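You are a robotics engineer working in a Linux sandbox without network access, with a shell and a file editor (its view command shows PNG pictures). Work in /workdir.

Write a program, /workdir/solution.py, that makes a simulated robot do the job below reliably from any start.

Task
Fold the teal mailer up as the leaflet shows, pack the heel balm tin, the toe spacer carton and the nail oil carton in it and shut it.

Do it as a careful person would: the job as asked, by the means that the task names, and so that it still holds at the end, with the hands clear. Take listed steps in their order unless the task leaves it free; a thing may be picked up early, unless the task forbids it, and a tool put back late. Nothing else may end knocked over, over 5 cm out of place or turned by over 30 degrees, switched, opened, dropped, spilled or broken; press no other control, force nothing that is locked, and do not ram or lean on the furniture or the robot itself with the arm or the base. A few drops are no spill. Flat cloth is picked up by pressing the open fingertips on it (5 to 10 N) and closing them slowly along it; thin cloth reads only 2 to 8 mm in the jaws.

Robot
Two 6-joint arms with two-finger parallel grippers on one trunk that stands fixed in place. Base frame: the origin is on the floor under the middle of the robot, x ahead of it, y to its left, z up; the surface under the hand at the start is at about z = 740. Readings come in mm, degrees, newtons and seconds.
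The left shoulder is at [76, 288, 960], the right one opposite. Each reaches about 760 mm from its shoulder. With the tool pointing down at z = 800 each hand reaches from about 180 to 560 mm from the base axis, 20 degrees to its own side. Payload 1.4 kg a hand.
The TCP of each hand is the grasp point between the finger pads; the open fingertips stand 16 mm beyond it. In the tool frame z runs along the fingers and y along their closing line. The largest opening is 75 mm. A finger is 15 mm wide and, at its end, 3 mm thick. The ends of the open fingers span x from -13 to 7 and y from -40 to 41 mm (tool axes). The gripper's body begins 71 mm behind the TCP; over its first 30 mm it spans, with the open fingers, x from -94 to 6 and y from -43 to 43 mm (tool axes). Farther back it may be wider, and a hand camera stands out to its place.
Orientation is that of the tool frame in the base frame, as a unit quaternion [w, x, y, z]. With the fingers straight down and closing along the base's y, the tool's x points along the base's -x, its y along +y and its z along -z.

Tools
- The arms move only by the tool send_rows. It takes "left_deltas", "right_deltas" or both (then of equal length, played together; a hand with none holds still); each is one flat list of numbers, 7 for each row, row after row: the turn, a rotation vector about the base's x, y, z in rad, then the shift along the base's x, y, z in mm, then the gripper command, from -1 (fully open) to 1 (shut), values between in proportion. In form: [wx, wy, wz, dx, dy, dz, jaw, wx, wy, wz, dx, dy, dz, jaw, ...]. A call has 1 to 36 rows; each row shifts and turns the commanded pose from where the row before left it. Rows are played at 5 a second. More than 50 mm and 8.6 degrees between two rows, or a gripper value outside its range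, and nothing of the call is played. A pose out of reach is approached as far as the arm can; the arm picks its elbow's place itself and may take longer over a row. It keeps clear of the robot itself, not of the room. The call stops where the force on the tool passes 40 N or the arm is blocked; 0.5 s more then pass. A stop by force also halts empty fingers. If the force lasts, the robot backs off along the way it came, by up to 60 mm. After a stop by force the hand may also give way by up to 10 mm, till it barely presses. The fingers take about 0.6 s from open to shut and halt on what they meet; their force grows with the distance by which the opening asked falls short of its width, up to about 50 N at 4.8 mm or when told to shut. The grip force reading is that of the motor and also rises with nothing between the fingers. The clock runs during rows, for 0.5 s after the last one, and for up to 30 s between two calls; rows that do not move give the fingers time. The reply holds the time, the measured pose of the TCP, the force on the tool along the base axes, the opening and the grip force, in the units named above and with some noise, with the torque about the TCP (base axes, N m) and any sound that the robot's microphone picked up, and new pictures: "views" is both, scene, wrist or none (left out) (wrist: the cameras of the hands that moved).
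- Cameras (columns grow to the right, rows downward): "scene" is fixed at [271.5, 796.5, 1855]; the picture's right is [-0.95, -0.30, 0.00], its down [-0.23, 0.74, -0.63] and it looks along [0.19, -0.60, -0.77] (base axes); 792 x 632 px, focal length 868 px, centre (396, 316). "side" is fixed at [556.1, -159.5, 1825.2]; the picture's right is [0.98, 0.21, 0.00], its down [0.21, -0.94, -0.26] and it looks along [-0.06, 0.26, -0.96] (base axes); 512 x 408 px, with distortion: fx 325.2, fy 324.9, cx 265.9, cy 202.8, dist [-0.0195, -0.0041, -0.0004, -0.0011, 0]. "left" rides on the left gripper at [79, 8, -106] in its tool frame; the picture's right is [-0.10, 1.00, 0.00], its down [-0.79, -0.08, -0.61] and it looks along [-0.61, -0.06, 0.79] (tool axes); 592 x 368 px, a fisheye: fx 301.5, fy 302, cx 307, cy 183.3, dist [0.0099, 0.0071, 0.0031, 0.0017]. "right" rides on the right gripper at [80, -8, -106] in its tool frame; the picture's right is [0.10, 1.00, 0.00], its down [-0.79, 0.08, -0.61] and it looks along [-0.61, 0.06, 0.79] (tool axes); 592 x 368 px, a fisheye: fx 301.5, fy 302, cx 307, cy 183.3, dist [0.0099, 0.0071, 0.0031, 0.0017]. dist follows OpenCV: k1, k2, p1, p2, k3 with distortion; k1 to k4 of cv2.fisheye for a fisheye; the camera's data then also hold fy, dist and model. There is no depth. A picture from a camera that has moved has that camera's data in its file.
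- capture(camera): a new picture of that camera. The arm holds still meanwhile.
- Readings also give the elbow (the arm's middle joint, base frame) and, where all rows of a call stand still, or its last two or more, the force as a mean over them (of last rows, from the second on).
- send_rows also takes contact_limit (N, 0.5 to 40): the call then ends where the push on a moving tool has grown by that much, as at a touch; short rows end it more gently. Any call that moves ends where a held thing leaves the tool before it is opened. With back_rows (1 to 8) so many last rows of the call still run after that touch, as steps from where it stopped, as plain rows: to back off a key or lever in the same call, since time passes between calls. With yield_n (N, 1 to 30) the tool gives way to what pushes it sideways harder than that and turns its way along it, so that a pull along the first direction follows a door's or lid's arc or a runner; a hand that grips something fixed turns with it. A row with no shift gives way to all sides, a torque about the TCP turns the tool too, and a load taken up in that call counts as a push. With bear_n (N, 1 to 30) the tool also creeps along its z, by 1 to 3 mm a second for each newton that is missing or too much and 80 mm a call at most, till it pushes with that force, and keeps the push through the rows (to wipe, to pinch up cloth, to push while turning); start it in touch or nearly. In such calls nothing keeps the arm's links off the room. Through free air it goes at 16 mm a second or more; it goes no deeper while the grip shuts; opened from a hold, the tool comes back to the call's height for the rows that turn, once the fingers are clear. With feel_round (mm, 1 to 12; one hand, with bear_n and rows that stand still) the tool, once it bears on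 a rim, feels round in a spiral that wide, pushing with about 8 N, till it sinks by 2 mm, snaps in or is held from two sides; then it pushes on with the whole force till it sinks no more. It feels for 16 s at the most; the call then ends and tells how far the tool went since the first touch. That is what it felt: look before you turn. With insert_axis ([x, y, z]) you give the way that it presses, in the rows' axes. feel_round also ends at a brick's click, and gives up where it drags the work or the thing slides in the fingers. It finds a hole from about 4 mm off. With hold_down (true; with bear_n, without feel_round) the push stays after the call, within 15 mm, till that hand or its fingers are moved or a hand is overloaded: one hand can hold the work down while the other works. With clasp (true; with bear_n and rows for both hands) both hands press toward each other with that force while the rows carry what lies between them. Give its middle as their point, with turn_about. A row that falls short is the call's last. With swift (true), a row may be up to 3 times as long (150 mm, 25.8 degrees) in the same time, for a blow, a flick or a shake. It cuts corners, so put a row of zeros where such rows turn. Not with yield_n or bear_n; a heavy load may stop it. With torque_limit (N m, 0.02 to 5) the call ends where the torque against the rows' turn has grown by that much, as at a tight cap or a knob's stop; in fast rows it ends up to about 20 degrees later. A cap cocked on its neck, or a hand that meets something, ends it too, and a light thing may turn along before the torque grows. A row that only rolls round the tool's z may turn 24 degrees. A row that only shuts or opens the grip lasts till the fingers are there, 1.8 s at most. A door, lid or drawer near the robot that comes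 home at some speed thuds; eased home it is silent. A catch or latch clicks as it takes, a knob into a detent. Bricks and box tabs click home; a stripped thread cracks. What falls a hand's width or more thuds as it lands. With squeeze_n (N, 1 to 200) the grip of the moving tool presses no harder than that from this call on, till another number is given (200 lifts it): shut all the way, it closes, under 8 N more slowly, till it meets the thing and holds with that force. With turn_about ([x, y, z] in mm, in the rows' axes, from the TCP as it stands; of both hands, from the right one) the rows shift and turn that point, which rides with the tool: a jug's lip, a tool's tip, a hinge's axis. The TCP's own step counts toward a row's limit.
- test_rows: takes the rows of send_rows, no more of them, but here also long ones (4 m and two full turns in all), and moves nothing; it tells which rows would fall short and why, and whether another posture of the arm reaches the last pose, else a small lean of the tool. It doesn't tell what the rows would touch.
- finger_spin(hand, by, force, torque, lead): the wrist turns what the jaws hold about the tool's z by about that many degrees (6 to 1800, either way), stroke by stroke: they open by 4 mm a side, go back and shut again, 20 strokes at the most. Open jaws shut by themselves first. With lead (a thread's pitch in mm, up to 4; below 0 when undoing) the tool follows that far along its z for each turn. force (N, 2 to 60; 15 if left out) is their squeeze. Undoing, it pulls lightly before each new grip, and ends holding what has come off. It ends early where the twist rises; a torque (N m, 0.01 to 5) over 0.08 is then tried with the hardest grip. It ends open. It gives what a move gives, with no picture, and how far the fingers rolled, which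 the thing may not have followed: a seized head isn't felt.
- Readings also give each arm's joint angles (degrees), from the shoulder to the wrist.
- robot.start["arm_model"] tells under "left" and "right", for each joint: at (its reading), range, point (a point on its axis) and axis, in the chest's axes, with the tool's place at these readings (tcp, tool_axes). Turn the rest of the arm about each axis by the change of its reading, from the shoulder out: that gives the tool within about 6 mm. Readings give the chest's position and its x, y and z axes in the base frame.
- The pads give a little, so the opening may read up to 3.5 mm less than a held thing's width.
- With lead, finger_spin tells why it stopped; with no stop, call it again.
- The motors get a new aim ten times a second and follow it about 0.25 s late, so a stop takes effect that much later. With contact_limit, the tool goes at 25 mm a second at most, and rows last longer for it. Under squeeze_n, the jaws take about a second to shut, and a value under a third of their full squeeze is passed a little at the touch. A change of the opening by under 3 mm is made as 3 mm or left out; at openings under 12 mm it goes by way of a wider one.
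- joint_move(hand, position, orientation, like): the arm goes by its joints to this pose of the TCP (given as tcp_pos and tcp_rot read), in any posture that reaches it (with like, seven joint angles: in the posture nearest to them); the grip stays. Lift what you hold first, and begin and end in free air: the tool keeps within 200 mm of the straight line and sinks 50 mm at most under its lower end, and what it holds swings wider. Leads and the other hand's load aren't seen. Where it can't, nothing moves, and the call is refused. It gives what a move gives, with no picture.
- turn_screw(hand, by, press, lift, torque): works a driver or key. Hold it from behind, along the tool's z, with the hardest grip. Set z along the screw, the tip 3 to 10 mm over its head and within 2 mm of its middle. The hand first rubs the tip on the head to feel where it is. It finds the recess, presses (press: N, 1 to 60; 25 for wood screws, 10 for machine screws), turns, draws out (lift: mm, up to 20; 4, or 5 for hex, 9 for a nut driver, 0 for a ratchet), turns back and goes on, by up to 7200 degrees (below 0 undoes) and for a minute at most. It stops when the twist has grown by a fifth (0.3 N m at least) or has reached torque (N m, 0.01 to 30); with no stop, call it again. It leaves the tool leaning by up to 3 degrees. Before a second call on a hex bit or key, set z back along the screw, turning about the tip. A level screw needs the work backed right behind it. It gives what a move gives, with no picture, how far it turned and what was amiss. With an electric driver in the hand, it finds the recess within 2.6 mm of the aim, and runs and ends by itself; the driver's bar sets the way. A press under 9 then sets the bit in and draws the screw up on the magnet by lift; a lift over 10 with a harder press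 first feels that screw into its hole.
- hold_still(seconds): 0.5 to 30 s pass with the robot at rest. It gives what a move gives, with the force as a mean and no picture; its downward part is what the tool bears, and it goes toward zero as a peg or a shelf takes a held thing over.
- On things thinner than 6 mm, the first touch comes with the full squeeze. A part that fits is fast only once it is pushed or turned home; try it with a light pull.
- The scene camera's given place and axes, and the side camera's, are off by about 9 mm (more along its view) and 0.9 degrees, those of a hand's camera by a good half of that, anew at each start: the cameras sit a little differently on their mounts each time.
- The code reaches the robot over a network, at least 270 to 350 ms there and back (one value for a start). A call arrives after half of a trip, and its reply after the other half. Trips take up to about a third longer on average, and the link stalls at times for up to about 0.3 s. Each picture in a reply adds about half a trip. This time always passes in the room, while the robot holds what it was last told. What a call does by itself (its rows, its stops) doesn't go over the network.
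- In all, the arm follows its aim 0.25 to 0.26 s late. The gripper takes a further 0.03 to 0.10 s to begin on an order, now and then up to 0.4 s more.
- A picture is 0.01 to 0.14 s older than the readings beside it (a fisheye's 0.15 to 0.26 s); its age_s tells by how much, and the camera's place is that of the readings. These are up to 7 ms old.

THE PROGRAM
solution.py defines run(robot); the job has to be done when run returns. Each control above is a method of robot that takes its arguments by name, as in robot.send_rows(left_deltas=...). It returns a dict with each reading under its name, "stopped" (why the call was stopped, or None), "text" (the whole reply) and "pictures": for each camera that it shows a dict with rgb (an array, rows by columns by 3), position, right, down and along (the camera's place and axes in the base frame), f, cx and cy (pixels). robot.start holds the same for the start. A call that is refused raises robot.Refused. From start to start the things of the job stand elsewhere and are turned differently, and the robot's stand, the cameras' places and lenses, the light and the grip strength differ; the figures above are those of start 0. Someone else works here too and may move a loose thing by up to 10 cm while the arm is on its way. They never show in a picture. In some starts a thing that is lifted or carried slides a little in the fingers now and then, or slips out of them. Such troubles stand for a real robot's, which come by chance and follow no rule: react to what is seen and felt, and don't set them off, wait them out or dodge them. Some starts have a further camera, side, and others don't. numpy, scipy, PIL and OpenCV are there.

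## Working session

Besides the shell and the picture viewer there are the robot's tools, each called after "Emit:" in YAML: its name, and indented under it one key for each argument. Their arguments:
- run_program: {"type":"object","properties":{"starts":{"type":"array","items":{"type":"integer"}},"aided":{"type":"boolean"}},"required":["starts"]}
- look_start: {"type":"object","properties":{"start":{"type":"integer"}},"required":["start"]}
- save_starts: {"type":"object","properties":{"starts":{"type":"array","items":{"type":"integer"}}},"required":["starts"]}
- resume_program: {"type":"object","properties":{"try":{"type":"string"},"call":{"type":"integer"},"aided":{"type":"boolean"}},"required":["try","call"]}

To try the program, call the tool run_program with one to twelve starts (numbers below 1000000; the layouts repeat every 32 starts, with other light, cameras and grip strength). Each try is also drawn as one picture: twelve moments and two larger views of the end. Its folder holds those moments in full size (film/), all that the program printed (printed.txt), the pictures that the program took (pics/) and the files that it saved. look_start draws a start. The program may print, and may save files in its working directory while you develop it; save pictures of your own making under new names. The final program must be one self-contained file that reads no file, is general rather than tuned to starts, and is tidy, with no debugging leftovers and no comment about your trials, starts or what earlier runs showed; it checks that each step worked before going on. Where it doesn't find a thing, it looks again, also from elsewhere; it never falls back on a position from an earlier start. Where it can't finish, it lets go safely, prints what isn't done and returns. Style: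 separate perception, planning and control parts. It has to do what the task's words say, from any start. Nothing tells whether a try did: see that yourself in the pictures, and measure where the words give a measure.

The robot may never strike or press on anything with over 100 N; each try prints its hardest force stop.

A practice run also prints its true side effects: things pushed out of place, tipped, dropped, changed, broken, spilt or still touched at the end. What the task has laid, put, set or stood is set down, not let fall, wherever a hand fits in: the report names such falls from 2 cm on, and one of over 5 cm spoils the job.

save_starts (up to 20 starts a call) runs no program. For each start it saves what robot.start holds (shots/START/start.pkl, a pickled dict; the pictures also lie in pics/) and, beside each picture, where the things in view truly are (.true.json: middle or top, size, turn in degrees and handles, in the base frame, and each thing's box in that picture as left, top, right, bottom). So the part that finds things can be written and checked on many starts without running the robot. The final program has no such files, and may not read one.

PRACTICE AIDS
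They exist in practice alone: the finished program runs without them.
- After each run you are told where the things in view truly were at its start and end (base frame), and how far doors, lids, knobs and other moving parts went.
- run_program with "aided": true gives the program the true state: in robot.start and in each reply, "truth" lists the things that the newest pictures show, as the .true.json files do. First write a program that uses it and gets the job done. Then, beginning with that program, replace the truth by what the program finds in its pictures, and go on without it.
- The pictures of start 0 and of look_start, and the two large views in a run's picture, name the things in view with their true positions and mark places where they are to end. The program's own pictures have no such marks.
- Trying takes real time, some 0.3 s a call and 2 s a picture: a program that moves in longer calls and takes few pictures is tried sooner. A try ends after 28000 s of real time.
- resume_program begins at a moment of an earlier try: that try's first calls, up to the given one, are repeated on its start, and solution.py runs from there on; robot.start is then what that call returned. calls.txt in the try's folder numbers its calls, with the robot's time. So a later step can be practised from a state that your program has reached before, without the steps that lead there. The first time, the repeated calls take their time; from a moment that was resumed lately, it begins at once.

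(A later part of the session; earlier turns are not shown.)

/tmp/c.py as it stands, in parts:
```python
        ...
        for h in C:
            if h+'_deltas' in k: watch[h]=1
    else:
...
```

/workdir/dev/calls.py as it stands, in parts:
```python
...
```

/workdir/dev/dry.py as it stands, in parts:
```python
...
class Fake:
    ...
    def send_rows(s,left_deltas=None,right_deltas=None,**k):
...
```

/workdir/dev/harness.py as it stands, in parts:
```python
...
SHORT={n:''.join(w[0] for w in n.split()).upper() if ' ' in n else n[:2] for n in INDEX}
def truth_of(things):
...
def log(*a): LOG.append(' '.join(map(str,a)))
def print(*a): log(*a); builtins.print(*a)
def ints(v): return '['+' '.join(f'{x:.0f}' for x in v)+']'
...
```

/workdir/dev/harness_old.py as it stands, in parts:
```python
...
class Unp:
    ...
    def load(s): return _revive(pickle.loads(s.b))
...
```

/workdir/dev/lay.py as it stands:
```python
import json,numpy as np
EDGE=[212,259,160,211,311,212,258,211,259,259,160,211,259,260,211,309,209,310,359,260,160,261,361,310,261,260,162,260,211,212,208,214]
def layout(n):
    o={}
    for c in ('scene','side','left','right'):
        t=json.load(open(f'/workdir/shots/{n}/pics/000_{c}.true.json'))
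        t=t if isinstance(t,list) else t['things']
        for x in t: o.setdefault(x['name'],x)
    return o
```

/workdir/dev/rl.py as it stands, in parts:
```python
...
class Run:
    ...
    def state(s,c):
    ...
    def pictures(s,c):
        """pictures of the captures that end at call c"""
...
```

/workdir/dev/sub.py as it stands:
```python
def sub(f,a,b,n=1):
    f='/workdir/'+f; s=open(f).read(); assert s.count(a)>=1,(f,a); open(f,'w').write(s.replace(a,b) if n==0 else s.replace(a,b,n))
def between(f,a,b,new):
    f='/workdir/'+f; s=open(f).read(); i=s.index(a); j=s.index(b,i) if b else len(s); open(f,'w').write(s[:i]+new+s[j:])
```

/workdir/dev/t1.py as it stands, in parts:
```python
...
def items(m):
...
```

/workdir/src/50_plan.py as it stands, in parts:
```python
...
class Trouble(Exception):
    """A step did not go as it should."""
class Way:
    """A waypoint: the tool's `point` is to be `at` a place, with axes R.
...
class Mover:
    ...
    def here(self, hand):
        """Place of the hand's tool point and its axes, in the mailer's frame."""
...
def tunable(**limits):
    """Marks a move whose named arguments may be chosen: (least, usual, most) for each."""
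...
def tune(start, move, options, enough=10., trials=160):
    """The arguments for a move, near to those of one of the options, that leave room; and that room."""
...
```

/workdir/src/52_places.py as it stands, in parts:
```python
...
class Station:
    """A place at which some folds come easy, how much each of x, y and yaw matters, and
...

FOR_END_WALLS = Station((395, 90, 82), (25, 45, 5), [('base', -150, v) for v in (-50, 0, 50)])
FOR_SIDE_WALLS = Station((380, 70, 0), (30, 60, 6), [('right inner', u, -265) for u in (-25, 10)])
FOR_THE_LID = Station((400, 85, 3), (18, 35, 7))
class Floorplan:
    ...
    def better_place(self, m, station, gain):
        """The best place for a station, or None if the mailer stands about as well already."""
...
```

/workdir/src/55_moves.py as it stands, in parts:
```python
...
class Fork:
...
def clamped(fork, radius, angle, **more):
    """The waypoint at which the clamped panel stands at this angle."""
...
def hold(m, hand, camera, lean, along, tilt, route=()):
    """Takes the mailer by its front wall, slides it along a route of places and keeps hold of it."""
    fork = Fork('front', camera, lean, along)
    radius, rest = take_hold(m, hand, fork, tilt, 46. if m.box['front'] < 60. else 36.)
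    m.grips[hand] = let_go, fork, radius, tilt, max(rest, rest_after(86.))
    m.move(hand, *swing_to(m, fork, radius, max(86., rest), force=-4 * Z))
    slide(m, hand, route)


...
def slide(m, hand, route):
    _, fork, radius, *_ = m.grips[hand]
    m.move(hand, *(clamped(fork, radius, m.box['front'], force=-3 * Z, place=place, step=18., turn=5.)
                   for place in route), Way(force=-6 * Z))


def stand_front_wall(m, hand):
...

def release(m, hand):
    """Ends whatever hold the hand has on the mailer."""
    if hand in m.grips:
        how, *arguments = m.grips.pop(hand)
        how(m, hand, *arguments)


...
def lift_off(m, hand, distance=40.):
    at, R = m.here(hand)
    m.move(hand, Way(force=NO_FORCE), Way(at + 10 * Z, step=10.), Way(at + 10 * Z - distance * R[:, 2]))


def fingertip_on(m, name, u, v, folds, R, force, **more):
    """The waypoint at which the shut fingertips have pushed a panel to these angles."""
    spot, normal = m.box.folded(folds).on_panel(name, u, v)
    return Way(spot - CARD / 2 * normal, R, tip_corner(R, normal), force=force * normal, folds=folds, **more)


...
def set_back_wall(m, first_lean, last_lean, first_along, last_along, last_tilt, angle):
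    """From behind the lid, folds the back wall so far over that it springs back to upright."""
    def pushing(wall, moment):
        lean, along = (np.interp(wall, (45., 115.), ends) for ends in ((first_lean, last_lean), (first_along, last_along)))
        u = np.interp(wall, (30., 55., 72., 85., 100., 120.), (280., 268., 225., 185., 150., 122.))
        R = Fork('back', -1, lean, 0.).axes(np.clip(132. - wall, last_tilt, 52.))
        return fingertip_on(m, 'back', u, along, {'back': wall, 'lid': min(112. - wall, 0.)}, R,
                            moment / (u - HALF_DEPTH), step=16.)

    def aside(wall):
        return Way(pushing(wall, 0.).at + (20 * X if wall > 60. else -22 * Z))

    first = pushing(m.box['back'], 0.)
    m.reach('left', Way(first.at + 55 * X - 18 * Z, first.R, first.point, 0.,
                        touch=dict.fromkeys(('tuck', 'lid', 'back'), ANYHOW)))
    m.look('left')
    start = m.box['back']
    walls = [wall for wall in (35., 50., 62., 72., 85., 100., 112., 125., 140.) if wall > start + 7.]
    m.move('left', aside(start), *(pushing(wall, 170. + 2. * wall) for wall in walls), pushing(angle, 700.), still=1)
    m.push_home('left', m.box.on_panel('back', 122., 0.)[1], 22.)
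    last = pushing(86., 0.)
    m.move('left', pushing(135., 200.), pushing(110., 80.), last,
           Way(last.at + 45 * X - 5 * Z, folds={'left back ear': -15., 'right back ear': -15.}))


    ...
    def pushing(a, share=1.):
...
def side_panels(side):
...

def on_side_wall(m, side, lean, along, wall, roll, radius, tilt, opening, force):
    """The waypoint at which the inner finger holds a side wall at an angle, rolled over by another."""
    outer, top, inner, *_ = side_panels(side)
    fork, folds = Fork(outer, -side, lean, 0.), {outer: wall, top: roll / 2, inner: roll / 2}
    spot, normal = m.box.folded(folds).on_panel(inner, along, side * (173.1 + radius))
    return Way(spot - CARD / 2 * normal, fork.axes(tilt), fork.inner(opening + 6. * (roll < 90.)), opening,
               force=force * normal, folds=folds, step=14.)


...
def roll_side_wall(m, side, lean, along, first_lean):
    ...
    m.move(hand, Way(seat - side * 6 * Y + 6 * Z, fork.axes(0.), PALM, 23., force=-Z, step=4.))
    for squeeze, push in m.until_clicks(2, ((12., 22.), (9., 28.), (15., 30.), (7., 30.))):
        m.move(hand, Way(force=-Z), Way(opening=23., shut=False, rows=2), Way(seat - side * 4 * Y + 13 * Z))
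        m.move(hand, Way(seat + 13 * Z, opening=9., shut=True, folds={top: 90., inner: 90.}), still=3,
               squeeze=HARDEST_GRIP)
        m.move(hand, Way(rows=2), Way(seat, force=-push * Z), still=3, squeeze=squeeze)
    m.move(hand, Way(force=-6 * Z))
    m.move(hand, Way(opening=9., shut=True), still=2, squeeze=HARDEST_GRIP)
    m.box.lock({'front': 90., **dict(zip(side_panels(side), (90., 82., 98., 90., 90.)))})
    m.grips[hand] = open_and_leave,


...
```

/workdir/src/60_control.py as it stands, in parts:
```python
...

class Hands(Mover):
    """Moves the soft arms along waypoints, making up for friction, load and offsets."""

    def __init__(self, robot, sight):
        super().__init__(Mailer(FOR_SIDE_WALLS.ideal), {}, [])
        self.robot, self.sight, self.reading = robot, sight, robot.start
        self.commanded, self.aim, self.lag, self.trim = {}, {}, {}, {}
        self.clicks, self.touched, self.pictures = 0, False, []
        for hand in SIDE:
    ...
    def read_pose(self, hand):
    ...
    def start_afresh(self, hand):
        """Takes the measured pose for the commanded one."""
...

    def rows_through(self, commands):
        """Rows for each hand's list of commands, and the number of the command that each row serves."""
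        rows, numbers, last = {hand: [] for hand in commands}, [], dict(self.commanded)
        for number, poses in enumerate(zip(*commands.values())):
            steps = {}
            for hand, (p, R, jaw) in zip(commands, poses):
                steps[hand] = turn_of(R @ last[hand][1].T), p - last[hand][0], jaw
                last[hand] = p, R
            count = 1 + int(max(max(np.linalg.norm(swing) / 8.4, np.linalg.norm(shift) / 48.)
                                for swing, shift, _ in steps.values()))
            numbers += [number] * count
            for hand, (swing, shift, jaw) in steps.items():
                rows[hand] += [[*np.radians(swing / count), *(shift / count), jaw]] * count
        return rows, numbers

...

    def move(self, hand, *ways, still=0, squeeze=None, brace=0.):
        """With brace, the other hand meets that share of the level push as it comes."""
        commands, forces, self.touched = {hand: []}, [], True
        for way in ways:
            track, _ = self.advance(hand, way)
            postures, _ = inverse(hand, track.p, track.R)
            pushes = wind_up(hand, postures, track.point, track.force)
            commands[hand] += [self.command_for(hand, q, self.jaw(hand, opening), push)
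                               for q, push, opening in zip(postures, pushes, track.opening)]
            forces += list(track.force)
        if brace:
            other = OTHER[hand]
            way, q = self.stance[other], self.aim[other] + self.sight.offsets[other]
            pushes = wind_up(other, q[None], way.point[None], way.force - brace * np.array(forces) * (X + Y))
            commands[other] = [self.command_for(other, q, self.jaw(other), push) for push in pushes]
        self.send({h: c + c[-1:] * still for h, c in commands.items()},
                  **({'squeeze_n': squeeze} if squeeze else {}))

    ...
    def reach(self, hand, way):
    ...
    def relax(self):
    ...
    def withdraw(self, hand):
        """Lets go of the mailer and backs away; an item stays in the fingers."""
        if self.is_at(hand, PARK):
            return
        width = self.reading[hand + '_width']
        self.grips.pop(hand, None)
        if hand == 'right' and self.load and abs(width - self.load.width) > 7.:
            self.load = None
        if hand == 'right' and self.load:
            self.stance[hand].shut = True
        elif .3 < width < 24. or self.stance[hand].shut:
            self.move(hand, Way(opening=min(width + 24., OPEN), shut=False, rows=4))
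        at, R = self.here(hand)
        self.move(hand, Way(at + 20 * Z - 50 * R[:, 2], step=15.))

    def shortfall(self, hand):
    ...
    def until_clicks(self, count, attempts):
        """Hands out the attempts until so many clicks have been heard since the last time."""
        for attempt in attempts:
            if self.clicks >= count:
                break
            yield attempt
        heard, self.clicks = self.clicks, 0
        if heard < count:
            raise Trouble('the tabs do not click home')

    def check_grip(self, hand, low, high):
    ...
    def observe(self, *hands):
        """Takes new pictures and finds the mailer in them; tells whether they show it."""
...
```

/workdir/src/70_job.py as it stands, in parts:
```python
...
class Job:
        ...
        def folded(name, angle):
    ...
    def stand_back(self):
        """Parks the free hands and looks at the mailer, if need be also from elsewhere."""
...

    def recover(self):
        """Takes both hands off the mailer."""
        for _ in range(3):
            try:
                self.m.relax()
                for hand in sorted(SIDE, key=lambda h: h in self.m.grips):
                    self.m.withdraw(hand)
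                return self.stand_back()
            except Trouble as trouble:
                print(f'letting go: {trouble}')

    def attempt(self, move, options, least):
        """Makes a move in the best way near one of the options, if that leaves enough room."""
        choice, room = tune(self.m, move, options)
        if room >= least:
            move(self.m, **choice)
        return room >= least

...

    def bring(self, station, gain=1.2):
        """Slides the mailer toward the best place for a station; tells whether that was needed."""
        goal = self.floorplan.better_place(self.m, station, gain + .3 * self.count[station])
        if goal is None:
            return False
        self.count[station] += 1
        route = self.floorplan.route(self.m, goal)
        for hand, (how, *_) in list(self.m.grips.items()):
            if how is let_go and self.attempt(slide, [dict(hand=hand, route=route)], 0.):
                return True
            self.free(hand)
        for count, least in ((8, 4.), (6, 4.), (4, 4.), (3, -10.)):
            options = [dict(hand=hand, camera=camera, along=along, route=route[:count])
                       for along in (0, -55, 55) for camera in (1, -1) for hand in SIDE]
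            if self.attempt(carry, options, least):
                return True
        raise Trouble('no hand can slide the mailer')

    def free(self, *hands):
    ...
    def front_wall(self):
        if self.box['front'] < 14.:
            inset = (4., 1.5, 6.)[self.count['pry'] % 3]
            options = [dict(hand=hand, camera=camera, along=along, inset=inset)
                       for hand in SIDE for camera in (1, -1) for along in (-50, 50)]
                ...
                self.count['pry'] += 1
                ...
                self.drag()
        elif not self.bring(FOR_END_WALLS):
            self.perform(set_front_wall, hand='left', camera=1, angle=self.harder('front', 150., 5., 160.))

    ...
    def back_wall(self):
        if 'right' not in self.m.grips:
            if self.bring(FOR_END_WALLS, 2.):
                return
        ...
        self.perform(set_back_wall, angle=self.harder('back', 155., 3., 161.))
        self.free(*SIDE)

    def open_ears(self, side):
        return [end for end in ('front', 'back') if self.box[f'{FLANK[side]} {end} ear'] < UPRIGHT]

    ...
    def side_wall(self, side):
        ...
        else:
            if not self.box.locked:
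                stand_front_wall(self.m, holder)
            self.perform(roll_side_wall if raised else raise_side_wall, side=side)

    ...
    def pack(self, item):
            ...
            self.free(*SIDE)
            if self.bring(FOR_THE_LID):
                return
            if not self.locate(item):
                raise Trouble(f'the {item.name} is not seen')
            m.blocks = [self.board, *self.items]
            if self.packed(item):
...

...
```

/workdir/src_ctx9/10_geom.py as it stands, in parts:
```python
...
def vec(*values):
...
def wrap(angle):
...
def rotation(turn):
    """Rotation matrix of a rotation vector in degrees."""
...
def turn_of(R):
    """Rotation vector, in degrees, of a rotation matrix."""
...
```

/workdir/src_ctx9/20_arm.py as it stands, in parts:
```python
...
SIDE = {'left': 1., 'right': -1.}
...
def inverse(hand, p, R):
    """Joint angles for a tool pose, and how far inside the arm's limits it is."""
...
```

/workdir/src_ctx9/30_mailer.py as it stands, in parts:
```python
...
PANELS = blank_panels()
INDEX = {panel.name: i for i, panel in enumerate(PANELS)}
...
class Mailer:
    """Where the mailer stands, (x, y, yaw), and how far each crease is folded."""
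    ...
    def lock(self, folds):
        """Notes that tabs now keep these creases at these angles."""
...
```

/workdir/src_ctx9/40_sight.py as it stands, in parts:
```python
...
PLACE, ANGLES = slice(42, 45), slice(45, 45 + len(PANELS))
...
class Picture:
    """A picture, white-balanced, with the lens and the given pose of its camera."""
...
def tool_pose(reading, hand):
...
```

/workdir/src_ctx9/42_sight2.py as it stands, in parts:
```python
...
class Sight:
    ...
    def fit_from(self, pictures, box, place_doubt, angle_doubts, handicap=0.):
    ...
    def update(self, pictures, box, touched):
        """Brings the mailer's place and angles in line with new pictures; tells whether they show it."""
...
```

```bash
cd /workdir && sed -i "s/            if h+'_deltas' in k: watch\[h\]=1/            watch[h]=1/" /tmp/c.py && python3 /tmp/c.py 052_start2 052_start7; python3 dev/calls.py 052:7 80 81; python3 dev/calls.py 052:2 91 91;  python3 dev/calls.py 052:8 205 205; sed -n 1,50p src/20_arm.py
```

```text
052_start2 91 SHORT ['left'] ['16.0'] {'left': array([ -8.,  -9., -16.]), 'right': array([ -91.,  -65., -153.])}
    95 left cmd-read [ -6.  -7. -13.]
    96 right cmd-read [-1. -2.  0.]
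052_start7 80 SHORT ['left'] ['8.0'] {'left': array([ -5.,  -5., -11.]), 'right': array([ -85.,  -62., -146.])}
    91 left cmd-read [-5.  3. -4.]
    94 right cmd-read [-5. -2.  2.]
80 l 10 sum [ -20.    18.4 -250.6] jaw 1.0  pos [304.8, 389.0, 791.0] F [0.7, -0.4, 1.5] w 0.0 39.4
81 l 3 sum [0. 0. 0.] jaw 1.0  pos [304.8, 388.9, 791.0] F [-0.9, 0.3, 1.0] w 0.0 39.3
91 l 10 sum [ -20.4    5.6 -253.2] jaw 1.0  pos [305.5, 380.2, 797.1] F [1.1, -2.3, 1.3] w 0.0 39.1
205 r 16 sum [ -17.4  320.1 -230.3] jaw 1.0  pos [309.3, -45.2, 795.7] F [-0.8, -0.6, 2.5] w 0.0 36.9
# ======================================================================
# Model of the robot
# ======================================================================

SIDE = {'left': 1., 'right': -1.}
OTHER = {'left': 'right', 'right': 'left'}
JOINT_LOW = vec(-148, -88, 2, -88, 2, -118)
JOINT_HIGH = vec(173, 118, 175, 88, 178, 118)
JOINT_STIFFNESS = vec(1.25, 1.25, 1.5, .35, .23, .2)     # N m per degree
UPPER_ARM, FOREARM, WRIST_LINK, ELBOW_BEND = 264., 252.3, 73.9, 13.76
WRIST_TO_TCP = vec(44., 0., 166.3)
TIP, PALM = vec(0., 0., 16.), vec(6., 0., -71.)
OPEN = 75.


def shoulder(hand):
    return vec(60., 300. * SIDE[hand], 960.)


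def forward(hand, q):
    """Shoulder, elbow, wrist, wrist centre, TCP and tool axes at joint angles q."""
    s = SIDE[hand]
    q = np.moveaxis(np.asarray(q, float), -1, 0)
    swing = rz(-s * q[0])
    start = shoulder(hand) + 20. * swing[..., 0]
    elbow = start + UPPER_ARM * (swing @ ry(q[1]))[..., 2]
    wrist = elbow + FOREARM * (swing @ ry(q[1] + q[2] - ELBOW_BEND))[..., 2]
    pitched = swing @ ry(q[1] + q[2] + q[3])
    centre = wrist + WRIST_LINK * pitched[..., 2]
    R = pitched @ rx(s * (90. - q[4])) @ rz(-s * q[5])
    return start, elbow, wrist, centre, centre + R @ WRIST_TO_TCP, R


def inverse(hand, p, R):
    """Joint angles for a tool pose, and how far inside the arm's limits it is."""
    s = SIDE[hand]
    d = p - R @ WRIST_TO_TCP - shoulder(hand)
    swing = np.degrees(np.arctan2(d[..., 1], d[..., 0]))
    M = rz(-swing) @ R
    pitch = (np.degrees(np.arctan2(M[..., 0, 2], M[..., 2, 2])) + 30.) % 360. - 30.
    yaw = np.degrees(np.arcsin(np.clip(-M[..., 1, 2], -1., 1.)))
    N = rx(-yaw) @ ry(-pitch) @ M
    roll = np.degrees(np.arctan2(N[..., 1, 0], N[..., 0, 0]))
    out = np.hypot(d[..., 0], d[..., 1]) - 20. - WRIST_LINK * sin(pitch)
    up = d[..., 2] - WRIST_LINK * cos(pitch)
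    span = np.hypot(out, up)
    fold = (span ** 2 - UPPER_ARM ** 2 - FOREARM ** 2) / (2 * UPPER_ARM * FOREARM)
    elbow = np.degrees(np.arccos(np.clip(fold, -1., 1.)))
    lift = np.degrees(np.arctan2(out, up)
                      - np.arctan2(FOREARM * sin(elbow), UPPER_ARM + FOREARM * cos(elbow)))
```

```bash
cd /workdir && cat > /tmp/c2.py <<'E'
exec(open('/workdir/dev/off.py').read())
from scipy.spatial.transform import Rotation as Ro
L=pickle.load(open('/workdir/runs/052_start18/log.pkl','rb')); h='right'
for c,name,k,rep,p in L:
    if name!='send_rows': continue
    if c==251: P,R=tool_pose(rep,h)
    if 251<c<=289 and h+'_deltas' in k:
        for i,d in enumerate(np.reshape(k[h+'_deltas'],(-1,7))):
            P=P+d[3:6]; R=Ro.from_rotvec(d[:3]).as_matrix()@R
            if c>=287 and i<4: print(c,i+1,inverse(h,P,R)[0])
        print('end',c,inverse(h,P,R)[0]-inverse(h,*tool_pose(rep,h))[0],rep[h+'_joint angles'])
S=pickle.load(open('/workdir/shots/18/start.pkl','rb'))
print([ (j.get('range')) for j in (S['arm_model']['right']['joints'] if 'joints' in S['arm_model']['right'] else [])])
E
python3 /tmp/c2.py | tail -22
```

```text
end 279 [-0.4 -2.1  4.7 -3.1  0.6  0. ] [53.9, 70.7, 0.0, 28.7, 87.1, 94.1, -36.7]
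end 282 [-0.3 -3.1  4.6 -3.3 -0.3  0.5] [53.2, 71.0, 0.0, 39.4, 75.9, 93.2, -37.5]
end 283 [-0.4 -2.1  4.  -3.2 -0.7  0.7] [53.5, 70.3, 0.0, 41.2, 75.0, 93.4, -37.5]
end 284 [-0.4 -2.2  4.3 -3.4 -0.7  0.7] [53.5, 70.4, 0.0, 40.8, 75.3, 93.2, -37.5]
end 285 [-0.4 -1.6  4.6 -3.7 -0.9  0.6] [53.5, 70.6, 0.0, 40.6, 75.3, 93.1, -37.4]
end 286 [-0.4 -3.9  4.7 -3.5 -0.2  0.5] [53.5, 70.5, 0.0, 40.2, 76.0, 93.4, -37.4]
287 1 [ 53.1  66.8  44.6  72.6  93.3 -36.8]
287 2 [ 53.1  66.8  44.6  72.6  93.3 -36.8]
287 3 [ 53.1  66.8  44.6  72.6  93.3 -36.8]
287 4 [ 53.1  66.8  44.6  72.6  93.3 -36.8]
end 287 [-0.5 -3.1  3.9 -2.7 -0.   0.6] [53.5, 69.9, 0.0, 40.6, 75.4, 93.3, -37.4]
288 1 [ 53.2  66.6  41.   76.2  93.3 -36.7]
288 2 [ 53.3  67.2  37.5  79.5  93.3 -36.6]
288 3 [ 53.4  68.7  33.   83.3  93.2 -36.5]
288 4 [ 53.6  70.5  26.3  87.7  93.2 -36.4]
end 288 [ -0.2   3.6 -13.7   1.1  -0.1   0.8] [53.9, 71.6, 0.0, 27.3, 86.8, 93.3, -37.1]
289 1 [ 55.2  64.4  28.3  87.7  93.  -34.8]
289 2 [ 56.7  55.   41.7  87.7  92.8 -33.2]
289 3 [ 58.3  45.6  55.   83.8  92.6 -31.7]
289 4 [ 59.8  36.3  68.4  80.   92.4 -30.2]
end 289 [-82.  -52.7  41.4  -7.6 -29.9   5. ] [56.4, 55.5, 0.0, 49.5, 87.4, 92.4, -34.9]
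[]
```

```bash
cd /workdir && cat src/42_sight2.py; ls dev
```

```text
def fingertips_in(picture, predicted):
    """Column and row of the two dark fingertips near where they are predicted, or None."""
    light, found = picture.rgb.max(2), []
    for column, row in np.round(predicted).astype(int):
        window = light[row - 32:row + 48, column - 40:column + 41]
        dark = window < 1.35 * np.percentile(window[-8:], 12) + 22.
        _, labels = cv2.connectedComponents(dark.astype(np.uint8))
        finger = labels == np.argmax(np.bincount(labels[-1], dark[-1]))
        widths = finger.sum(1)
        top = int(np.argmax(widths >= 2))
        if not (0 < top < 60 and 7 <= widths[top + 8] <= 15 and 14 <= widths[top + 19] <= 27):
            return None
        found.append((column - 40 + np.nonzero(finger[top:top + 3])[1].mean(), row - 32 + top))
    return np.array(found)


class Sight:
    """Keeps an estimate of the cameras, the arms' offsets and the mailer up to date (a Kalman filter)."""

    def __init__(self):
        self.doubt = np.zeros(ANGLES.stop)
        self.doubt[MOUNT['scene']] = 5., 5., 9., .7, .7, .7
        for hand in SIDE:
            self.doubt[MOUNT[hand]] = 3., 3., 5.5, .4, .4, .4
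            self.doubt[OFFSET[hand]] = 1., 1.3, 1.7, 2.5, 2.5, 3.
            self.doubt[PLAY[hand]] = .25, .35, .35, .45, .45, .45
        self.mean, self.covariance = np.zeros(ANGLES.stop), np.diag(self.doubt ** 2)
        self.joints = None

    @property
    def offsets(self):
        return {hand: joint_offsets(self.mean, hand) for hand in SIDE}

    def calibrate_mount(self, picture):
        """Takes the place of the open fingertips in a hand's picture into account."""
        hand = picture.camera
        states = self.mean + np.vstack([np.zeros(len(self.mean)), .01 * np.eye(len(self.mean))])
        *_, p, R = forward(hand, picture.joints[hand] + joint_offsets(states, hand))
        tips = p[:, None] + np.array([(6.5, 39.2, 13.7), (6.5, -39.2, 13.7)]) @ transposed(R)
        pixels = picture.project(states, tips).reshape(len(states), 4)
        found = fingertips_in(picture, pixels[0].reshape(2, 2))
        if found is None:
            return False
        H = 100. * (pixels[1:] - pixels[0]).T
        gain = self.covariance @ H.T @ np.linalg.inv(H @ self.covariance @ H.T + .8 * np.eye(4))
        self.mean += gain @ (found.ravel() - pixels[0])
        self.covariance -= gain @ H @ self.covariance
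        return True

    def prepare(self, pictures):
        """Moves on to the time of new pictures; the passing offsets of an arm change with its posture."""
        kept, joints = np.where(self.doubt > 0., .999, 1.), pictures[0].joints
        for hand in self.joints or ():
            kept[PLAY[hand]] = np.exp(-np.abs(joints[hand] - self.joints[hand]).max() / 15.)
        self.mean, self.joints = self.mean * kept, joints
        self.covariance = self.covariance * np.outer(kept, kept) + np.diag((1. - kept ** 2) * self.doubt ** 2)
        for picture in pictures:
            picture.mask_robot(self.mean)

    def fit_from(self, pictures, box, place_doubt, angle_doubts, handicap=0.):
        mean, covariance = self.mean.copy(), self.covariance.copy()
        mean[PLACE], mean[ANGLES] = box.place, box.angles
        covariance[PLACE, PLACE] += np.diag(vec(1., 1., .3) ** 2) * place_doubt ** 2
        covariance[ANGLES, ANGLES] += np.diag(np.r_[0., angle_doubts[1:]] ** 2)
        for name, angle in box.locked.items():
            i = ANGLES.start + INDEX[name]
            mean[i], covariance[i], covariance[:, i] = angle, 0., 0.
        fit = Fit(pictures, mean, root_of(covariance))
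        fit.score -= handicap
        return fit

    def track(self, pictures, box, touched):
        """Finds the mailer from where it is expected; a fold that was just made may have failed."""
        before = self.mean[ANGLES]
        changed = np.abs(box.angles - before) > 4.
        doubts = np.where(changed, 9., np.where(before > 5., 3., 1.) * (1. if touched else .3))
        near = 7. if touched else 1.
        fits = [self.fit_from(pictures, box, near, doubts), self.fit_from(pictures, box, 25., doubts, 4.)]
        for i in np.nonzero(changed)[0]:
            best = max(fits, key=lambda fit: fit.score)
            for angle in {before[i], (before[i] + box.angles[i]) / 2, box.angles[i] - 18., box.angles[i] + 18.}:
                guess = Mailer(best.state[PLACE], np.where(changed, best.state[ANGLES], box.angles), box.locked)
                guess.angles[i] = angle
                fits.append(self.fit_from(pictures, guess, near, doubts, 4.))
        return max(fits, key=lambda fit: fit.score)

    def search(self, pictures, box):
        """Finds the mailer wherever it is, turned any way."""
        R, p = panel_frames(box.angles)
        middle = (apply(R[EDGE_PANEL], EDGE_POINT) + p[EDGE_PANEL]).mean(0)
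        doubts, fits = np.where(box.angles > 5., 6., .3), []
        for x, y in strongest_spots(pictures, self.mean, 'teal', middle[2], 200, 2):
            guesses = [box.moved(vec(x, y, yaw) - rz(yaw) @ (middle * (X + Y))) for yaw in range(-180, 180, 20)]
            rough = sorted((self.fit_from(pictures[:1], guess, 35., doubts) for guess in guesses), key=lambda fit: -fit.score)
            fits += [self.fit_from(pictures, box.moved(fit.state[PLACE]), 20., doubts) for fit in rough[:3]]
        return max(fits, key=lambda fit: fit.score)

    def update(self, pictures, box, touched):
        """Brings the mailer's place and angles in line with new pictures; tells whether they show it."""
        first = self.joints is None
        self.prepare(pictures)
        fit = self.search(pictures, box) if first else self.track(pictures, box, touched)
        if fit.agreement < .65:
            found = self.search(pictures, box)
            again = self.track(pictures, box.moved(found.state[PLACE]), True)
            fit = max(fit, found, again, key=lambda f: f.score + 8. * (f is fit))
        self.fit = fit
        if fit.agreement < .45:
            return False
        self.mean, self.covariance = fit.state, fit.covariance()
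        box.place, box.angles = self.mean[PLACE].copy(), self.mean[ANGLES].copy()
        return True


L.py
boardmoves.py
body.py
calls.py
cam.py
ctl0.py
dry.py
drypack.py
e1.py
e10.py
e11.py
e12.py
e13.py
e14.py
e15.py
e16.py
e17.py
e18.py
e19.py
e2.py
e20.py
e3.py
e4.py
e5.py
e6.py
e7.py
e8.py
e9.py
fake.py
fitplate.py
geo.py
harness.py
harness_old.py
kin.py
lay.py
lib0.py
maps.py
model0.py
mont.py
off.py
pic.py
prys.py
pv.py
rl.py
runlib.py
sub.py
t1.py
t2.py
top.py
viz.py
x_pin.py
x_pry.py
```

```bash
cd /workdir && cat dev/rl.py; cat dev/off.py | head -20; sed -n '/^class Fit/,$p' src/40_sight.py
```

```text
"""load a run: R=Run('041:3'); R.reading(call); R.state(call) -> (sight mean, box) valid at that call"""
import os; os.environ['OPENBLAS_NUM_THREADS']='1'
import glob,sys
exec(''.join(open(f).read()+'\n' for f in sorted(glob.glob('/workdir/src/[0-8]*.py'))+['/workdir/dev/harness.py']))
print=builtins.print; _dumps(0)
class Run:
    def __init__(s,n):
        s.d=glob.glob('/workdir/runs/'+(n.replace(':','_start') if ':' in n else n+'*'))[0]
        s.log={e[0]:e for e in pickle.load(open(s.d+'/log.pkl','rb'))}; s.looks=pickle.load(open(s.d+'/looks.pkl','rb'))
    def reading(s,c): return s.log[c][3]
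    def state(s,c):
        k=min(k for k in s.looks if k>c); d=pickle.loads(s.looks[k])[0]; return d['mean']
    def tool(s,c,hand):
        """estimated TCP and axes in the mailer's frame as last seen"""
        st=s.state(c); q=inverse(hand,*tool_pose(s.reading(c),hand))[0]+joint_offsets(st,hand); *_,p,R=forward(hand,q); T,o=frame_of(st[PLACE]); return (p-o)@T,T.T@R
    def pictures(s,c):
        """pictures of the captures that end at call c"""
        import json
        files=sorted(glob.glob(s.d+'/pics/*.png')); caps=[k for k in sorted(s.log) if s.log[k][4]]; files=dict(zip(caps,files[len(files)-len(caps):])); out=[]
        while c in files:
            P=json.load(open(files[c][:-4]+'.json')); P['rgb']=cv2.imread(files[c])[...,::-1].copy(); cam=s.log[c][4][0]; out.insert(0,(cam,P)); c-=1
            if cam=='scene': break
        return out
"""offline helpers"""
import glob,sys,time,pickle,json
for f in sorted(glob.glob('/workdir/src/[0-8]*.py')): exec(compile(open(f).read(),f,'exec'))
np.set_printoptions(precision=1,suppress=True,linewidth=200)
sys.path.insert(0,'/workdir/dev')
from lay import EDGE,layout
COLS=['Lik','Lbox','Ltab','Lblk','Ltrunk','Rik','Rbox','Rtab','Rblk','Rtrunk','arms']
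def board(n):
    t=layout(n)['toe spacer carton']; return Block((*t['centre'][:2],t['yaw']+90),(120,65),26)
def world(place,folds={},blocks=()):
    return Mover(Mailer(place).folded(folds),{h:free_way(h,PARK,75.) for h in SIDE},list(blocks))
def start_place(n):
    m=layout(n)['teal mailer']; return (*m['centre'][:2],m['yaw']+90)
def why(w,move,c,k=3):
    r=Rehearsal(w); move(r,**c); M=r.margins(); o=np.argsort(M.min(0))[:k]
    return ' '.join(f'{COLS[i]}={M[:,i].min():.0f}@{M[:,i].argmin()}/{len(M)}' for i in o)
def show(c): return 'dict('+', '.join(f'{k}={round(v) if isinstance(v,(float,np.floating)) else v!r}' for k,v in c.items() if k not in('route',))+')'
def search(w,move,fixed,n=60,trials=250,enough=20,seed=0,keep=None):
    rng=np.random.default_rng(seed); seeds=[]
    for i in range(n):
class Fit:
    """The state that best explains the edges in some pictures, given a mean and a root of its covariance."""

    def __init__(self, pictures, mean, root, start=None, spreads=(1., .4, .12, .04)):
        self.pictures, self.mean, self.root = pictures, mean, root
        self.z = np.zeros(root.shape[1]) if start is None else start
        self.information = np.eye(root.shape[1])
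        self.random = np.random.default_rng(0)
        self.score, self.agreement = -np.inf, 0.
        for spread in spreads:
            self.improve(spread)

    @property
    def state(self):
        return self.mean + self.root @ self.z

    def improve(self, spread):
        """Searches along the normals, as far as this share of the uncertainty may take each point."""
        state = self.state
        self.edges = [e for e in (Edges(picture, state) for picture in self.pictures) if len(e.panel)]
        if not self.edges:
            return
        varied = state + .01 * self.root.T
        frames = placed_frames(varied)
        slopes = [100. * e.shifts(varied, frames).T for e in self.edges]
        doubts = [spread * np.linalg.norm(A, axis=1) for A in slopes]
        found = [e.candidates(np.clip(3.5 * d + 3. * e.noise, 5., 110.)) for e, d in zip(self.edges, doubts)]
        A, doubt, offsets, strengths = map(np.concatenate, (slopes, doubts, *zip(*found)))
        noise, weight, kind = (np.concatenate([getattr(e, key) for e in self.edges])
                               for key in ('noise', 'weight', 'kind'))
        steps = self.random.normal(0., 1.2 * spread, (int(4 + 20 * spread), len(self.z)))
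        steps[0] = 0.
        for share in (1., .6, .35, .2, .1, .05, .02, 0., 0.):
            width = np.hypot(1.5 * noise, share * doubt)
            misses = offsets - (steps @ A.T)[..., None]
            likeness = strengths * np.exp(-.5 * (misses / width[:, None]) ** 2)
            belief = likeness / (likeness.sum(2, keepdims=True) + .12)
            stiffness = weight / np.hypot(noise, share * doubt) ** 2
            information = np.eye(len(self.z)) + (A.T * (stiffness * belief.sum(2))[:, None]) @ A
            pull = (stiffness * (belief * offsets).sum(2)) @ A - self.z
            steps = np.linalg.solve(information, pull[..., None])[..., 0]
        match = likeness.max(2)
        scores = np.log(vec(.2, .5, .6)[kind] + 6. * match) @ weight - .5 * ((self.z + steps) ** 2).sum(1)
        best = np.argmax(scores)
        self.z, self.score, self.information = self.z + steps[best], scores[best], information[best]
        outline = weight * (kind == OUTLINE)
        self.agreement = outline @ (match[best] > .2) / (outline.sum() + 1.)
        self.match = match[best]

    def covariance(self):
        return self.root @ np.linalg.solve(self.information, self.root.T)


def root_of(covariance):
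    values, vectors = np.linalg.eigh(covariance)
    keep = values > 1e-4
    return vectors[:, keep] * np.sqrt(values[keep])
```

```bash
cd /workdir && cat > dev/relook.py <<'E'
"""python3 dev/relook.py 052:1@84 052:9@96,99 ... (or 052:1@bad : all looks with an angle error > 12)"""
exec(open('/workdir/dev/rl.py').read())
cv2.setNumThreads(1)
def load(R,c):
    sd,box,touched,reading=pickle.loads(R.looks[c]); s=Sight(); s.__dict__.update(sd)
    pics=R.pictures(c); things=[]
    for k in range(c,c-len(pics),-1): things+=R.reading(k).get('truth',[])
    return s,box,touched,[Picture(cam,P,reading) for cam,P in pics],truth_of(things)
def relook(R,c):
    s,box,touched,pics,(place,ang,T)=load(R,c); t=time.time(); s.update(pics,box,touched)
    e=box.place-place if place is not None else vec(0,0,0); e[2]=wrap(e[2])
    print(R.d[-11:],c,f'{s.fit.agreement:.2f} sc {s.fit.score:.0f} {time.time()-t:.1f}s',ints(e),' '.join(f'{SHORT[n]}={a:.0f}({box[n]-a:+.0f})' for n,a in ang.items() if abs(box[n]-a)>6),'TILT %d'%T['teal mailer']['tilt'] if T.get('teal mailer',{}).get('tilt') else '',flush=True)
    return s,box,pics
if sys.argv[0].endswith('relook.py'):
    for a in sys.argv[1:]:
        n,cs=a.split('@'); R=Run(n)
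        for c in cs.split(','): relook(R,int(c))
E
cat > /tmp/e.py <<'E'
exec(open('/workdir/dev/sub.py').read())
sub('src/42_sight2.py','''    def search(self, pictures, box):''','''    def rethink(self, pictures, box, fit):
        """Tries whether creases have given way that weren't meant to."""
        for names, changes in MISHAPS:
            if names[0] not in box.locked and self.mean[ANGLES][INDEX[names[0]]] + box[names[0]] > 20.:
                seen, doubts = Mailer(fit.state[PLACE], fit.state[ANGLES], box.locked), np.full(len(PANELS), 5.)
                doubts[[INDEX[name] for name in names]] = 12.
                guesses = [seen.folded({name: seen[name] + by for name, by in zip(names, change)}) for change in changes]
                fit = max(fit, *(self.fit_from(pictures, guess, 7., doubts, 6.) for guess in guesses), key=lambda f: f.score)
        return fit

    def search(self, pictures, box):''')
sub('src/42_sight2.py','''class Sight:''','''MISHAPS = [(('front',), [(-18,), (18,)]),
           (('back', 'lid', 'tuck'), [(0, 0, 0), (-12, 22, 0), (-25, 50, -20), (-45, 55, -20), (0, 80, 0), (8, -20, 0)]),
           *(([f'{flank} outer', f'{flank} top', f'{flank} inner'], [(0, 40, -40), (-20, 20, 20), (20, -20, -20)])
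             for flank in SIDE)]


class Sight:''')
sub('src/42_sight2.py','''        self.fit = fit
''','''        if fit.agreement < .9:
            fit = self.rethink(pictures, box, fit)
        self.fit = fit
''')
E
python3 dev/relook.py 052:1@84 052:9@96 052:4@73 052:2@145 052:18@73 052:7@97 052:8@122 052:3@84,272;  python3 /tmp/e.py; python3 dev/relook.py 052:1@84 052:9@96 052:4@73 052:2@145 052:18@73 052:7@97 052:8@122 052:3@84,272
```

```text
/052_start1 84 0.86 sc 83 4.5s [2 -0 -0] ba=86(+14) li=24(-21) LBE=-5(-8) RW=-19(+21) 
/052_start9 96 0.58 sc 15 19.7s [2 -3 -1] li=83(-83) tu=-6(+9) 
/052_start4 73 0.69 sc 61 6.6s [-10 15 0] ba=53(+29) li=54(-53) LBE=0(-8) tu=-27(+29) 
/052_start2 145 0.60 sc 34 19.1s [1 -4 -1] ba=71(+16) li=49(-49) LBE=0(-16) RBE=1(-6) tu=-29(+32) 
052_start18 73 0.89 sc 128 7.8s [5 -2 -1] ba=83(+13) li=23(-20) LBE=-5(-6) RW=-16(+16) 
/052_start7 97 0.87 sc 91 4.5s [1 -1 0] fr=63(+15) ba=92(+8) li=15(-13) 
/052_start8 122 0.66 sc 67 0.7s [8 -2 -1] fr=59(+12) 
/052_start3 84 0.78 sc 70 5.6s [-4 6 1] fr=69(+8) ba=82(+7) li=20(-17) TILT 4
/052_start3 272 0.92 sc 144 5.9s [-6 5 1] LT=72(-50) LI=18(+52) 
/052_start1 84 0.92 sc 135 8.2s [1 -2 -1]  
/052_start9 96 0.94 sc 160 20.2s [2 -3 -1]  
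/052_start4 73 0.93 sc 163 7.6s [-11 14 0]  
/052_start2 145 0.97 sc 141 19.0s [1 -5 -1]  
052_start18 73 0.93 sc 184 9.1s [5 -3 -0]  
/052_start7 97 0.92 sc 118 5.3s [1 -1 -0]  
/052_start8 122 0.80 sc 94 1.7s [7 2 -1] LO=-0(-7) 
/052_start3 84 0.84 sc 102 6.3s [-3 3 1] fr=69(+6) ba=82(-6) TILT 4
/052_start3 272 0.92 sc 144 5.9s [-6 5 1] LT=72(-50) LI=18(+52) 
```

```bash
cd /workdir && cat > /tmp/e.py <<'E'
exec(open('/workdir/dev/sub.py').read())
sub('src/42_sight2.py','''        if fit.agreement < .9:
            fit = self.rethink(pictures, box, fit)
''','')
sub('src/42_sight2.py','''        if fit.agreement < .65:''','''        if fit.agreement < .9 and touched:
            fit = self.rethink(pictures, box, fit)
        if fit.agreement < .65:''')
between('src/60_control.py','    def rows_through(','    def move(self','''    def in_rows(self, commands):
        """Each hand's list of commands, filled in so that one row leads from each to the next."""
        filled, last = {hand: [] for hand in commands}, dict(self.commanded)
        for poses in zip(*commands.values()):
            rows = {hand: row_between(last[hand], pose) for hand, pose in zip(commands, poses)}
            count = 1 + int(max(max(np.linalg.norm(row[:3]) / .146, np.linalg.norm(row[3:6]) / 48.) for row in rows.values()))
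            for hand, row in rows.items():
                p, R, *_ = last[hand]
                filled[hand] += [(p + share * row[3:6], rotation(share * np.degrees(row[:3])) @ R, row[6])
                                 for share in np.arange(1., count + 1.) / count]
                last[hand] = filled[hand][-1]
        return filled

    def play(self, commands, options):
        """One call.  Gives how many commands were played, and by how much each hand fell short of the last."""
        deltas = {hand + '_deltas': np.ravel(list(map(row_between, [self.commanded[hand]] + poses, poses[:36]))).tolist()
                  for hand, poses in commands.items()}
        self.reading = self.robot.send_rows(**deltas, views='none', **options)
        text, stopped = self.reading['text'], self.reading['stopped']
        self.clicks += text.count('click')
        short = {hand: float(mm) for hand, mm in re.findall(r'(left|right) hand out of reach.*short by ([\\d.]+)', text)}
        last_row = re.search(r'row (\\d+)', text) if stopped or short else None
        count = int(last_row.group(1)) if last_row else 36
        self.commanded.update({hand: poses[:count][-1][:2] for hand, poses in commands.items()})
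        return count, short

    def send(self, commands, **options):
        """Plays commands.  A slight shortfall, or card that slides out of the fingers, is no reason to break off."""
        mishaps = 0
        while any(commands.values()):
            commands = self.in_rows(commands)
            count, short = self.play(commands, options)
            stopped = self.reading['stopped']
            mishaps += bool(stopped or short)
            commands = {hand: poses[count:] for hand, poses in commands.items()}
            if mishaps > 6 or max(short.values(), default=0.) > 20. or stopped and (self.load or 'left the tool' not in stopped):
                for hand in SIDE if stopped else short:
                    self.start_afresh(hand)
                raise Trouble(f"the {' and '.join(commands)} arm was stopped: {stopped or 'out of reach'}")
            if stopped:
                length = max(map(len, commands.values()))
                again = {hand: [(*self.commanded[hand], self.jaw(hand))] for hand in SIDE}
                commands = {hand: again[hand] + commands.get(hand, again[hand] * length) for hand in SIDE}
            for hand in SIDE if stopped else short:
                self.commanded[hand] = self.read_pose(hand)

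''')
sub('src/60_control.py','''class Hands(Mover):''','''def row_between(last, command):
    p, R, jaw = command
    return np.r_[np.radians(turn_of(R @ last[1].T)), p - last[0], jaw]


class Hands(Mover):''')
sub('src/60_control.py','''        at, R = self.here(hand)
        self.move(hand, Way(at + 20 * Z - 50 * R[:, 2], step=15.))
''','''        back_away(self, **tune(self, back_away, [dict(hand=hand)], trials=40)[0])
''')
sub('src/55_moves.py','''def fingertip_on(''','''@tunable(back=(0, 50, 60), up=(0, 20, 70))
def back_away(m, hand, back, up):
    at, R = m.here(hand)
    m.move(hand, Way(at + up * Z - back * R[:, 2], step=15.))


def fingertip_on(''')
between('src/55_moves.py','''    _, fork, radius, *_ = m.grips[hand]
    m.move(hand, *(clamped(fork, radius, m.box['front']''','def release(','''    at, R = m.here(hand)
    m.move(hand, *(Way(at, R, force=-3 * Z, place=place, step=18., turn=5.) for place in route), Way(force=-6 * Z))


''')
sub('src/55_moves.py','max(86., rest)','max(86.5, rest)')
sub('src/55_moves.py','''        u = np.interp(wall, (30., 55., 72., 85., 100., 120.), (280., 268., 225., 185., 150., 122.))
''','''        u = np.interp(wall + max(lid, 0.), (30., 55., 72., 85., 100., 120.), (280., 268., 225., 185., 150., 122.))
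''')
sub('src/55_moves.py','''        return fingertip_on(m, 'back', u, along, {'back': wall, 'lid': min(112. - wall, 0.)}, R,
''','''        return fingertip_on(m, 'lid' if u > 125. else 'back', u, along, {'back': wall, 'lid': min(112. - wall, lid)}, R,
''')
sub('src/55_moves.py','''    first = pushing(m.box['back'], 0.)
    m.reach('left', Way(first.at + 55''','''    lid = m.box['lid']
    first = pushing(m.box['back'], 0.)
    m.reach('left', Way(first.at + 55''')
sub('src/55_moves.py','''    start = m.box['back']
    walls = [wall''','''    start, lid = m.box['back'], m.box['lid']
    walls = [wall''')
sub('src/55_moves.py','''    last = pushing(86., 0.)
''','''    lid = 0.
    last = pushing(86., 0.)
''')
sub('src/55_moves.py','''    m.box.lock({'front': 90., **dict(zip(side_panels(side), (90., 82., 98., 90., 90.)))})
''','''    note_locked(m.box, side)
''')
sub('src/55_moves.py','''def on_side_wall(''','''def note_locked(box, side):
    box.lock({'front': 90., **dict(zip(side_panels(side), (90., 85., 95., 90., 90.)))})


def on_side_wall(''')
sub('src/60_control.py','''        heard, self.clicks = self.clicks, 0
        if heard < count:
            raise Trouble('the tabs do not click home')
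''','''        if self.clicks < count:
            raise Trouble('the tabs do not click home')
        self.clicks = 0
''')
sub('src/52_places.py','Station((395, 90, 82), (25, 45, 5)','Station((415, 120, 89), (35, 70, 5)')
between('src/70_job.py','    def recover(','    def attempt(','''    def recover(self):
        """Takes both hands off the mailer and looks at it."""
        m = self.m
        for _ in range(3):
            try:
                m.relax()
                for hand in sorted(SIDE, key=lambda h: h in m.grips):
                    m.withdraw(hand)
                return self.stand_back()
            except Trouble as trouble:
                print(f'letting go: {trouble}')
                m.observe(*SIDE)

''')
between('src/70_job.py','    def bring(','        for count, least in','''    def bring(self, station):
        """Slides the mailer toward the best place for a station; tells whether that was needed."""
        fuss = (.5 if self.m.grips else 1.2) * (1. + .25 * self.count[station])
        goal = self.floorplan.better_place(self.m, station, fuss)
        if goal is None or (np.abs(goal - self.box.place) < fuss * vec(8., 8., 3.)).all():
            return False
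        self.count[station] += 1
        route = self.floorplan.route(self.m, goal)
        for hand in list(self.m.grips):
            if self.attempt(slide, [dict(hand=hand, route=route)], 0.):
                return True
            self.free(hand)
            return True
''')
sub('src/70_job.py','''            if self.attempt(slide, [dict(hand=hand, route=route)], 0.):
                return True
            self.free(hand)
            return True
''','''            if not self.attempt(slide, [dict(hand=hand, route=route)], -8.):
                self.free(hand)
            return True
''')
sub('src/70_job.py','self.bring(FOR_END_WALLS, 2.)','self.bring(FOR_END_WALLS)')
sub('src/70_job.py','''            if not self.box.locked:
                stand_front_wall(self.m, holder)
''','')
sub('src/70_job.py','''        self.free(hand)
        if (side < 0 or holder not in self.m.grips) and self.bring(FOR_SIDE_WALLS):
            return
''','''        if self.m.clicks and self.box[hand + ' outer'] > 75. and self.box[hand + ' top'] + self.box[hand + ' inner'] > 160.:
            self.m.clicks = 0
            return note_locked(self.box, side)
        self.free(hand)
        if (side < 0 or holder not in self.m.grips) and self.bring(FOR_SIDE_WALLS):
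            return
''')
sub('src/70_job.py','''            self.free(*SIDE)
            if self.bring(FOR_THE_LID):
                return
''','''            if self.bring(FOR_THE_LID):
                return
            if m.grips:
                return self.free(*SIDE)
''')
E
python3 /tmp/e.py && sh mk.sh "" && (python3 dev/dry.py 0 1 3 > /tmp/d1.txt & python3 dev/dry.py 6 8 18 > /tmp/d2.txt; wait); cat /tmp/d1.txt /tmp/d2.txt
```

```text
  0 set_back_wall Rbox=-24@19/28 at [415 120  89]
0 ok [] 26s robot 568s calls 186 pics 140 [415 120  89] [380  70   0] [400  85   3]
  1 set_back_wall Rbox=-24@19/28 at [415 140  89]
1 ok [] 29s robot 566s calls 187 pics 143 [415 140  89] [360 210  -6] [380  90   0] [400  85   3]
  3 carry Ltrunk=2@0/33 REFUSED at [405 256 -37]
  3 set_back_wall Rbox=-24@19/28 at [415 140  89]
3 ok [] 35s robot 595s calls 195 pics 148 [394 188  58] [415 140  89] [390 250   0] [380 110   0] [400 105   3]
  6 set_back_wall Rbox=-22@19/28 at [415 160  89]
pack the nail oil carton: the right arm finds no free way
letting go: the right arm finds no free way
6 ok [] 33s robot 581s calls 190 pics 149 [415 160  89] [360 170  -6] [380  90   0] [400  85   3]
  8 pry_up Ltrunk=-11@3/15 REFUSED at [355 279   1]
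  8 set_back_wall Rbox=-22@19/28 at [415 160  89]
8 ok [] 40s robot 591s calls 192 pics 148 [385 260   1] [415 160  89] [360 230  -3] [380 110   0] [400 105   3]
  18 set_back_wall Rbox=-18@19/28 at [465 120  89]
18 ok [] 29s robot 566s calls 185 pics 137 [465 120  89] [420  70   0]
```

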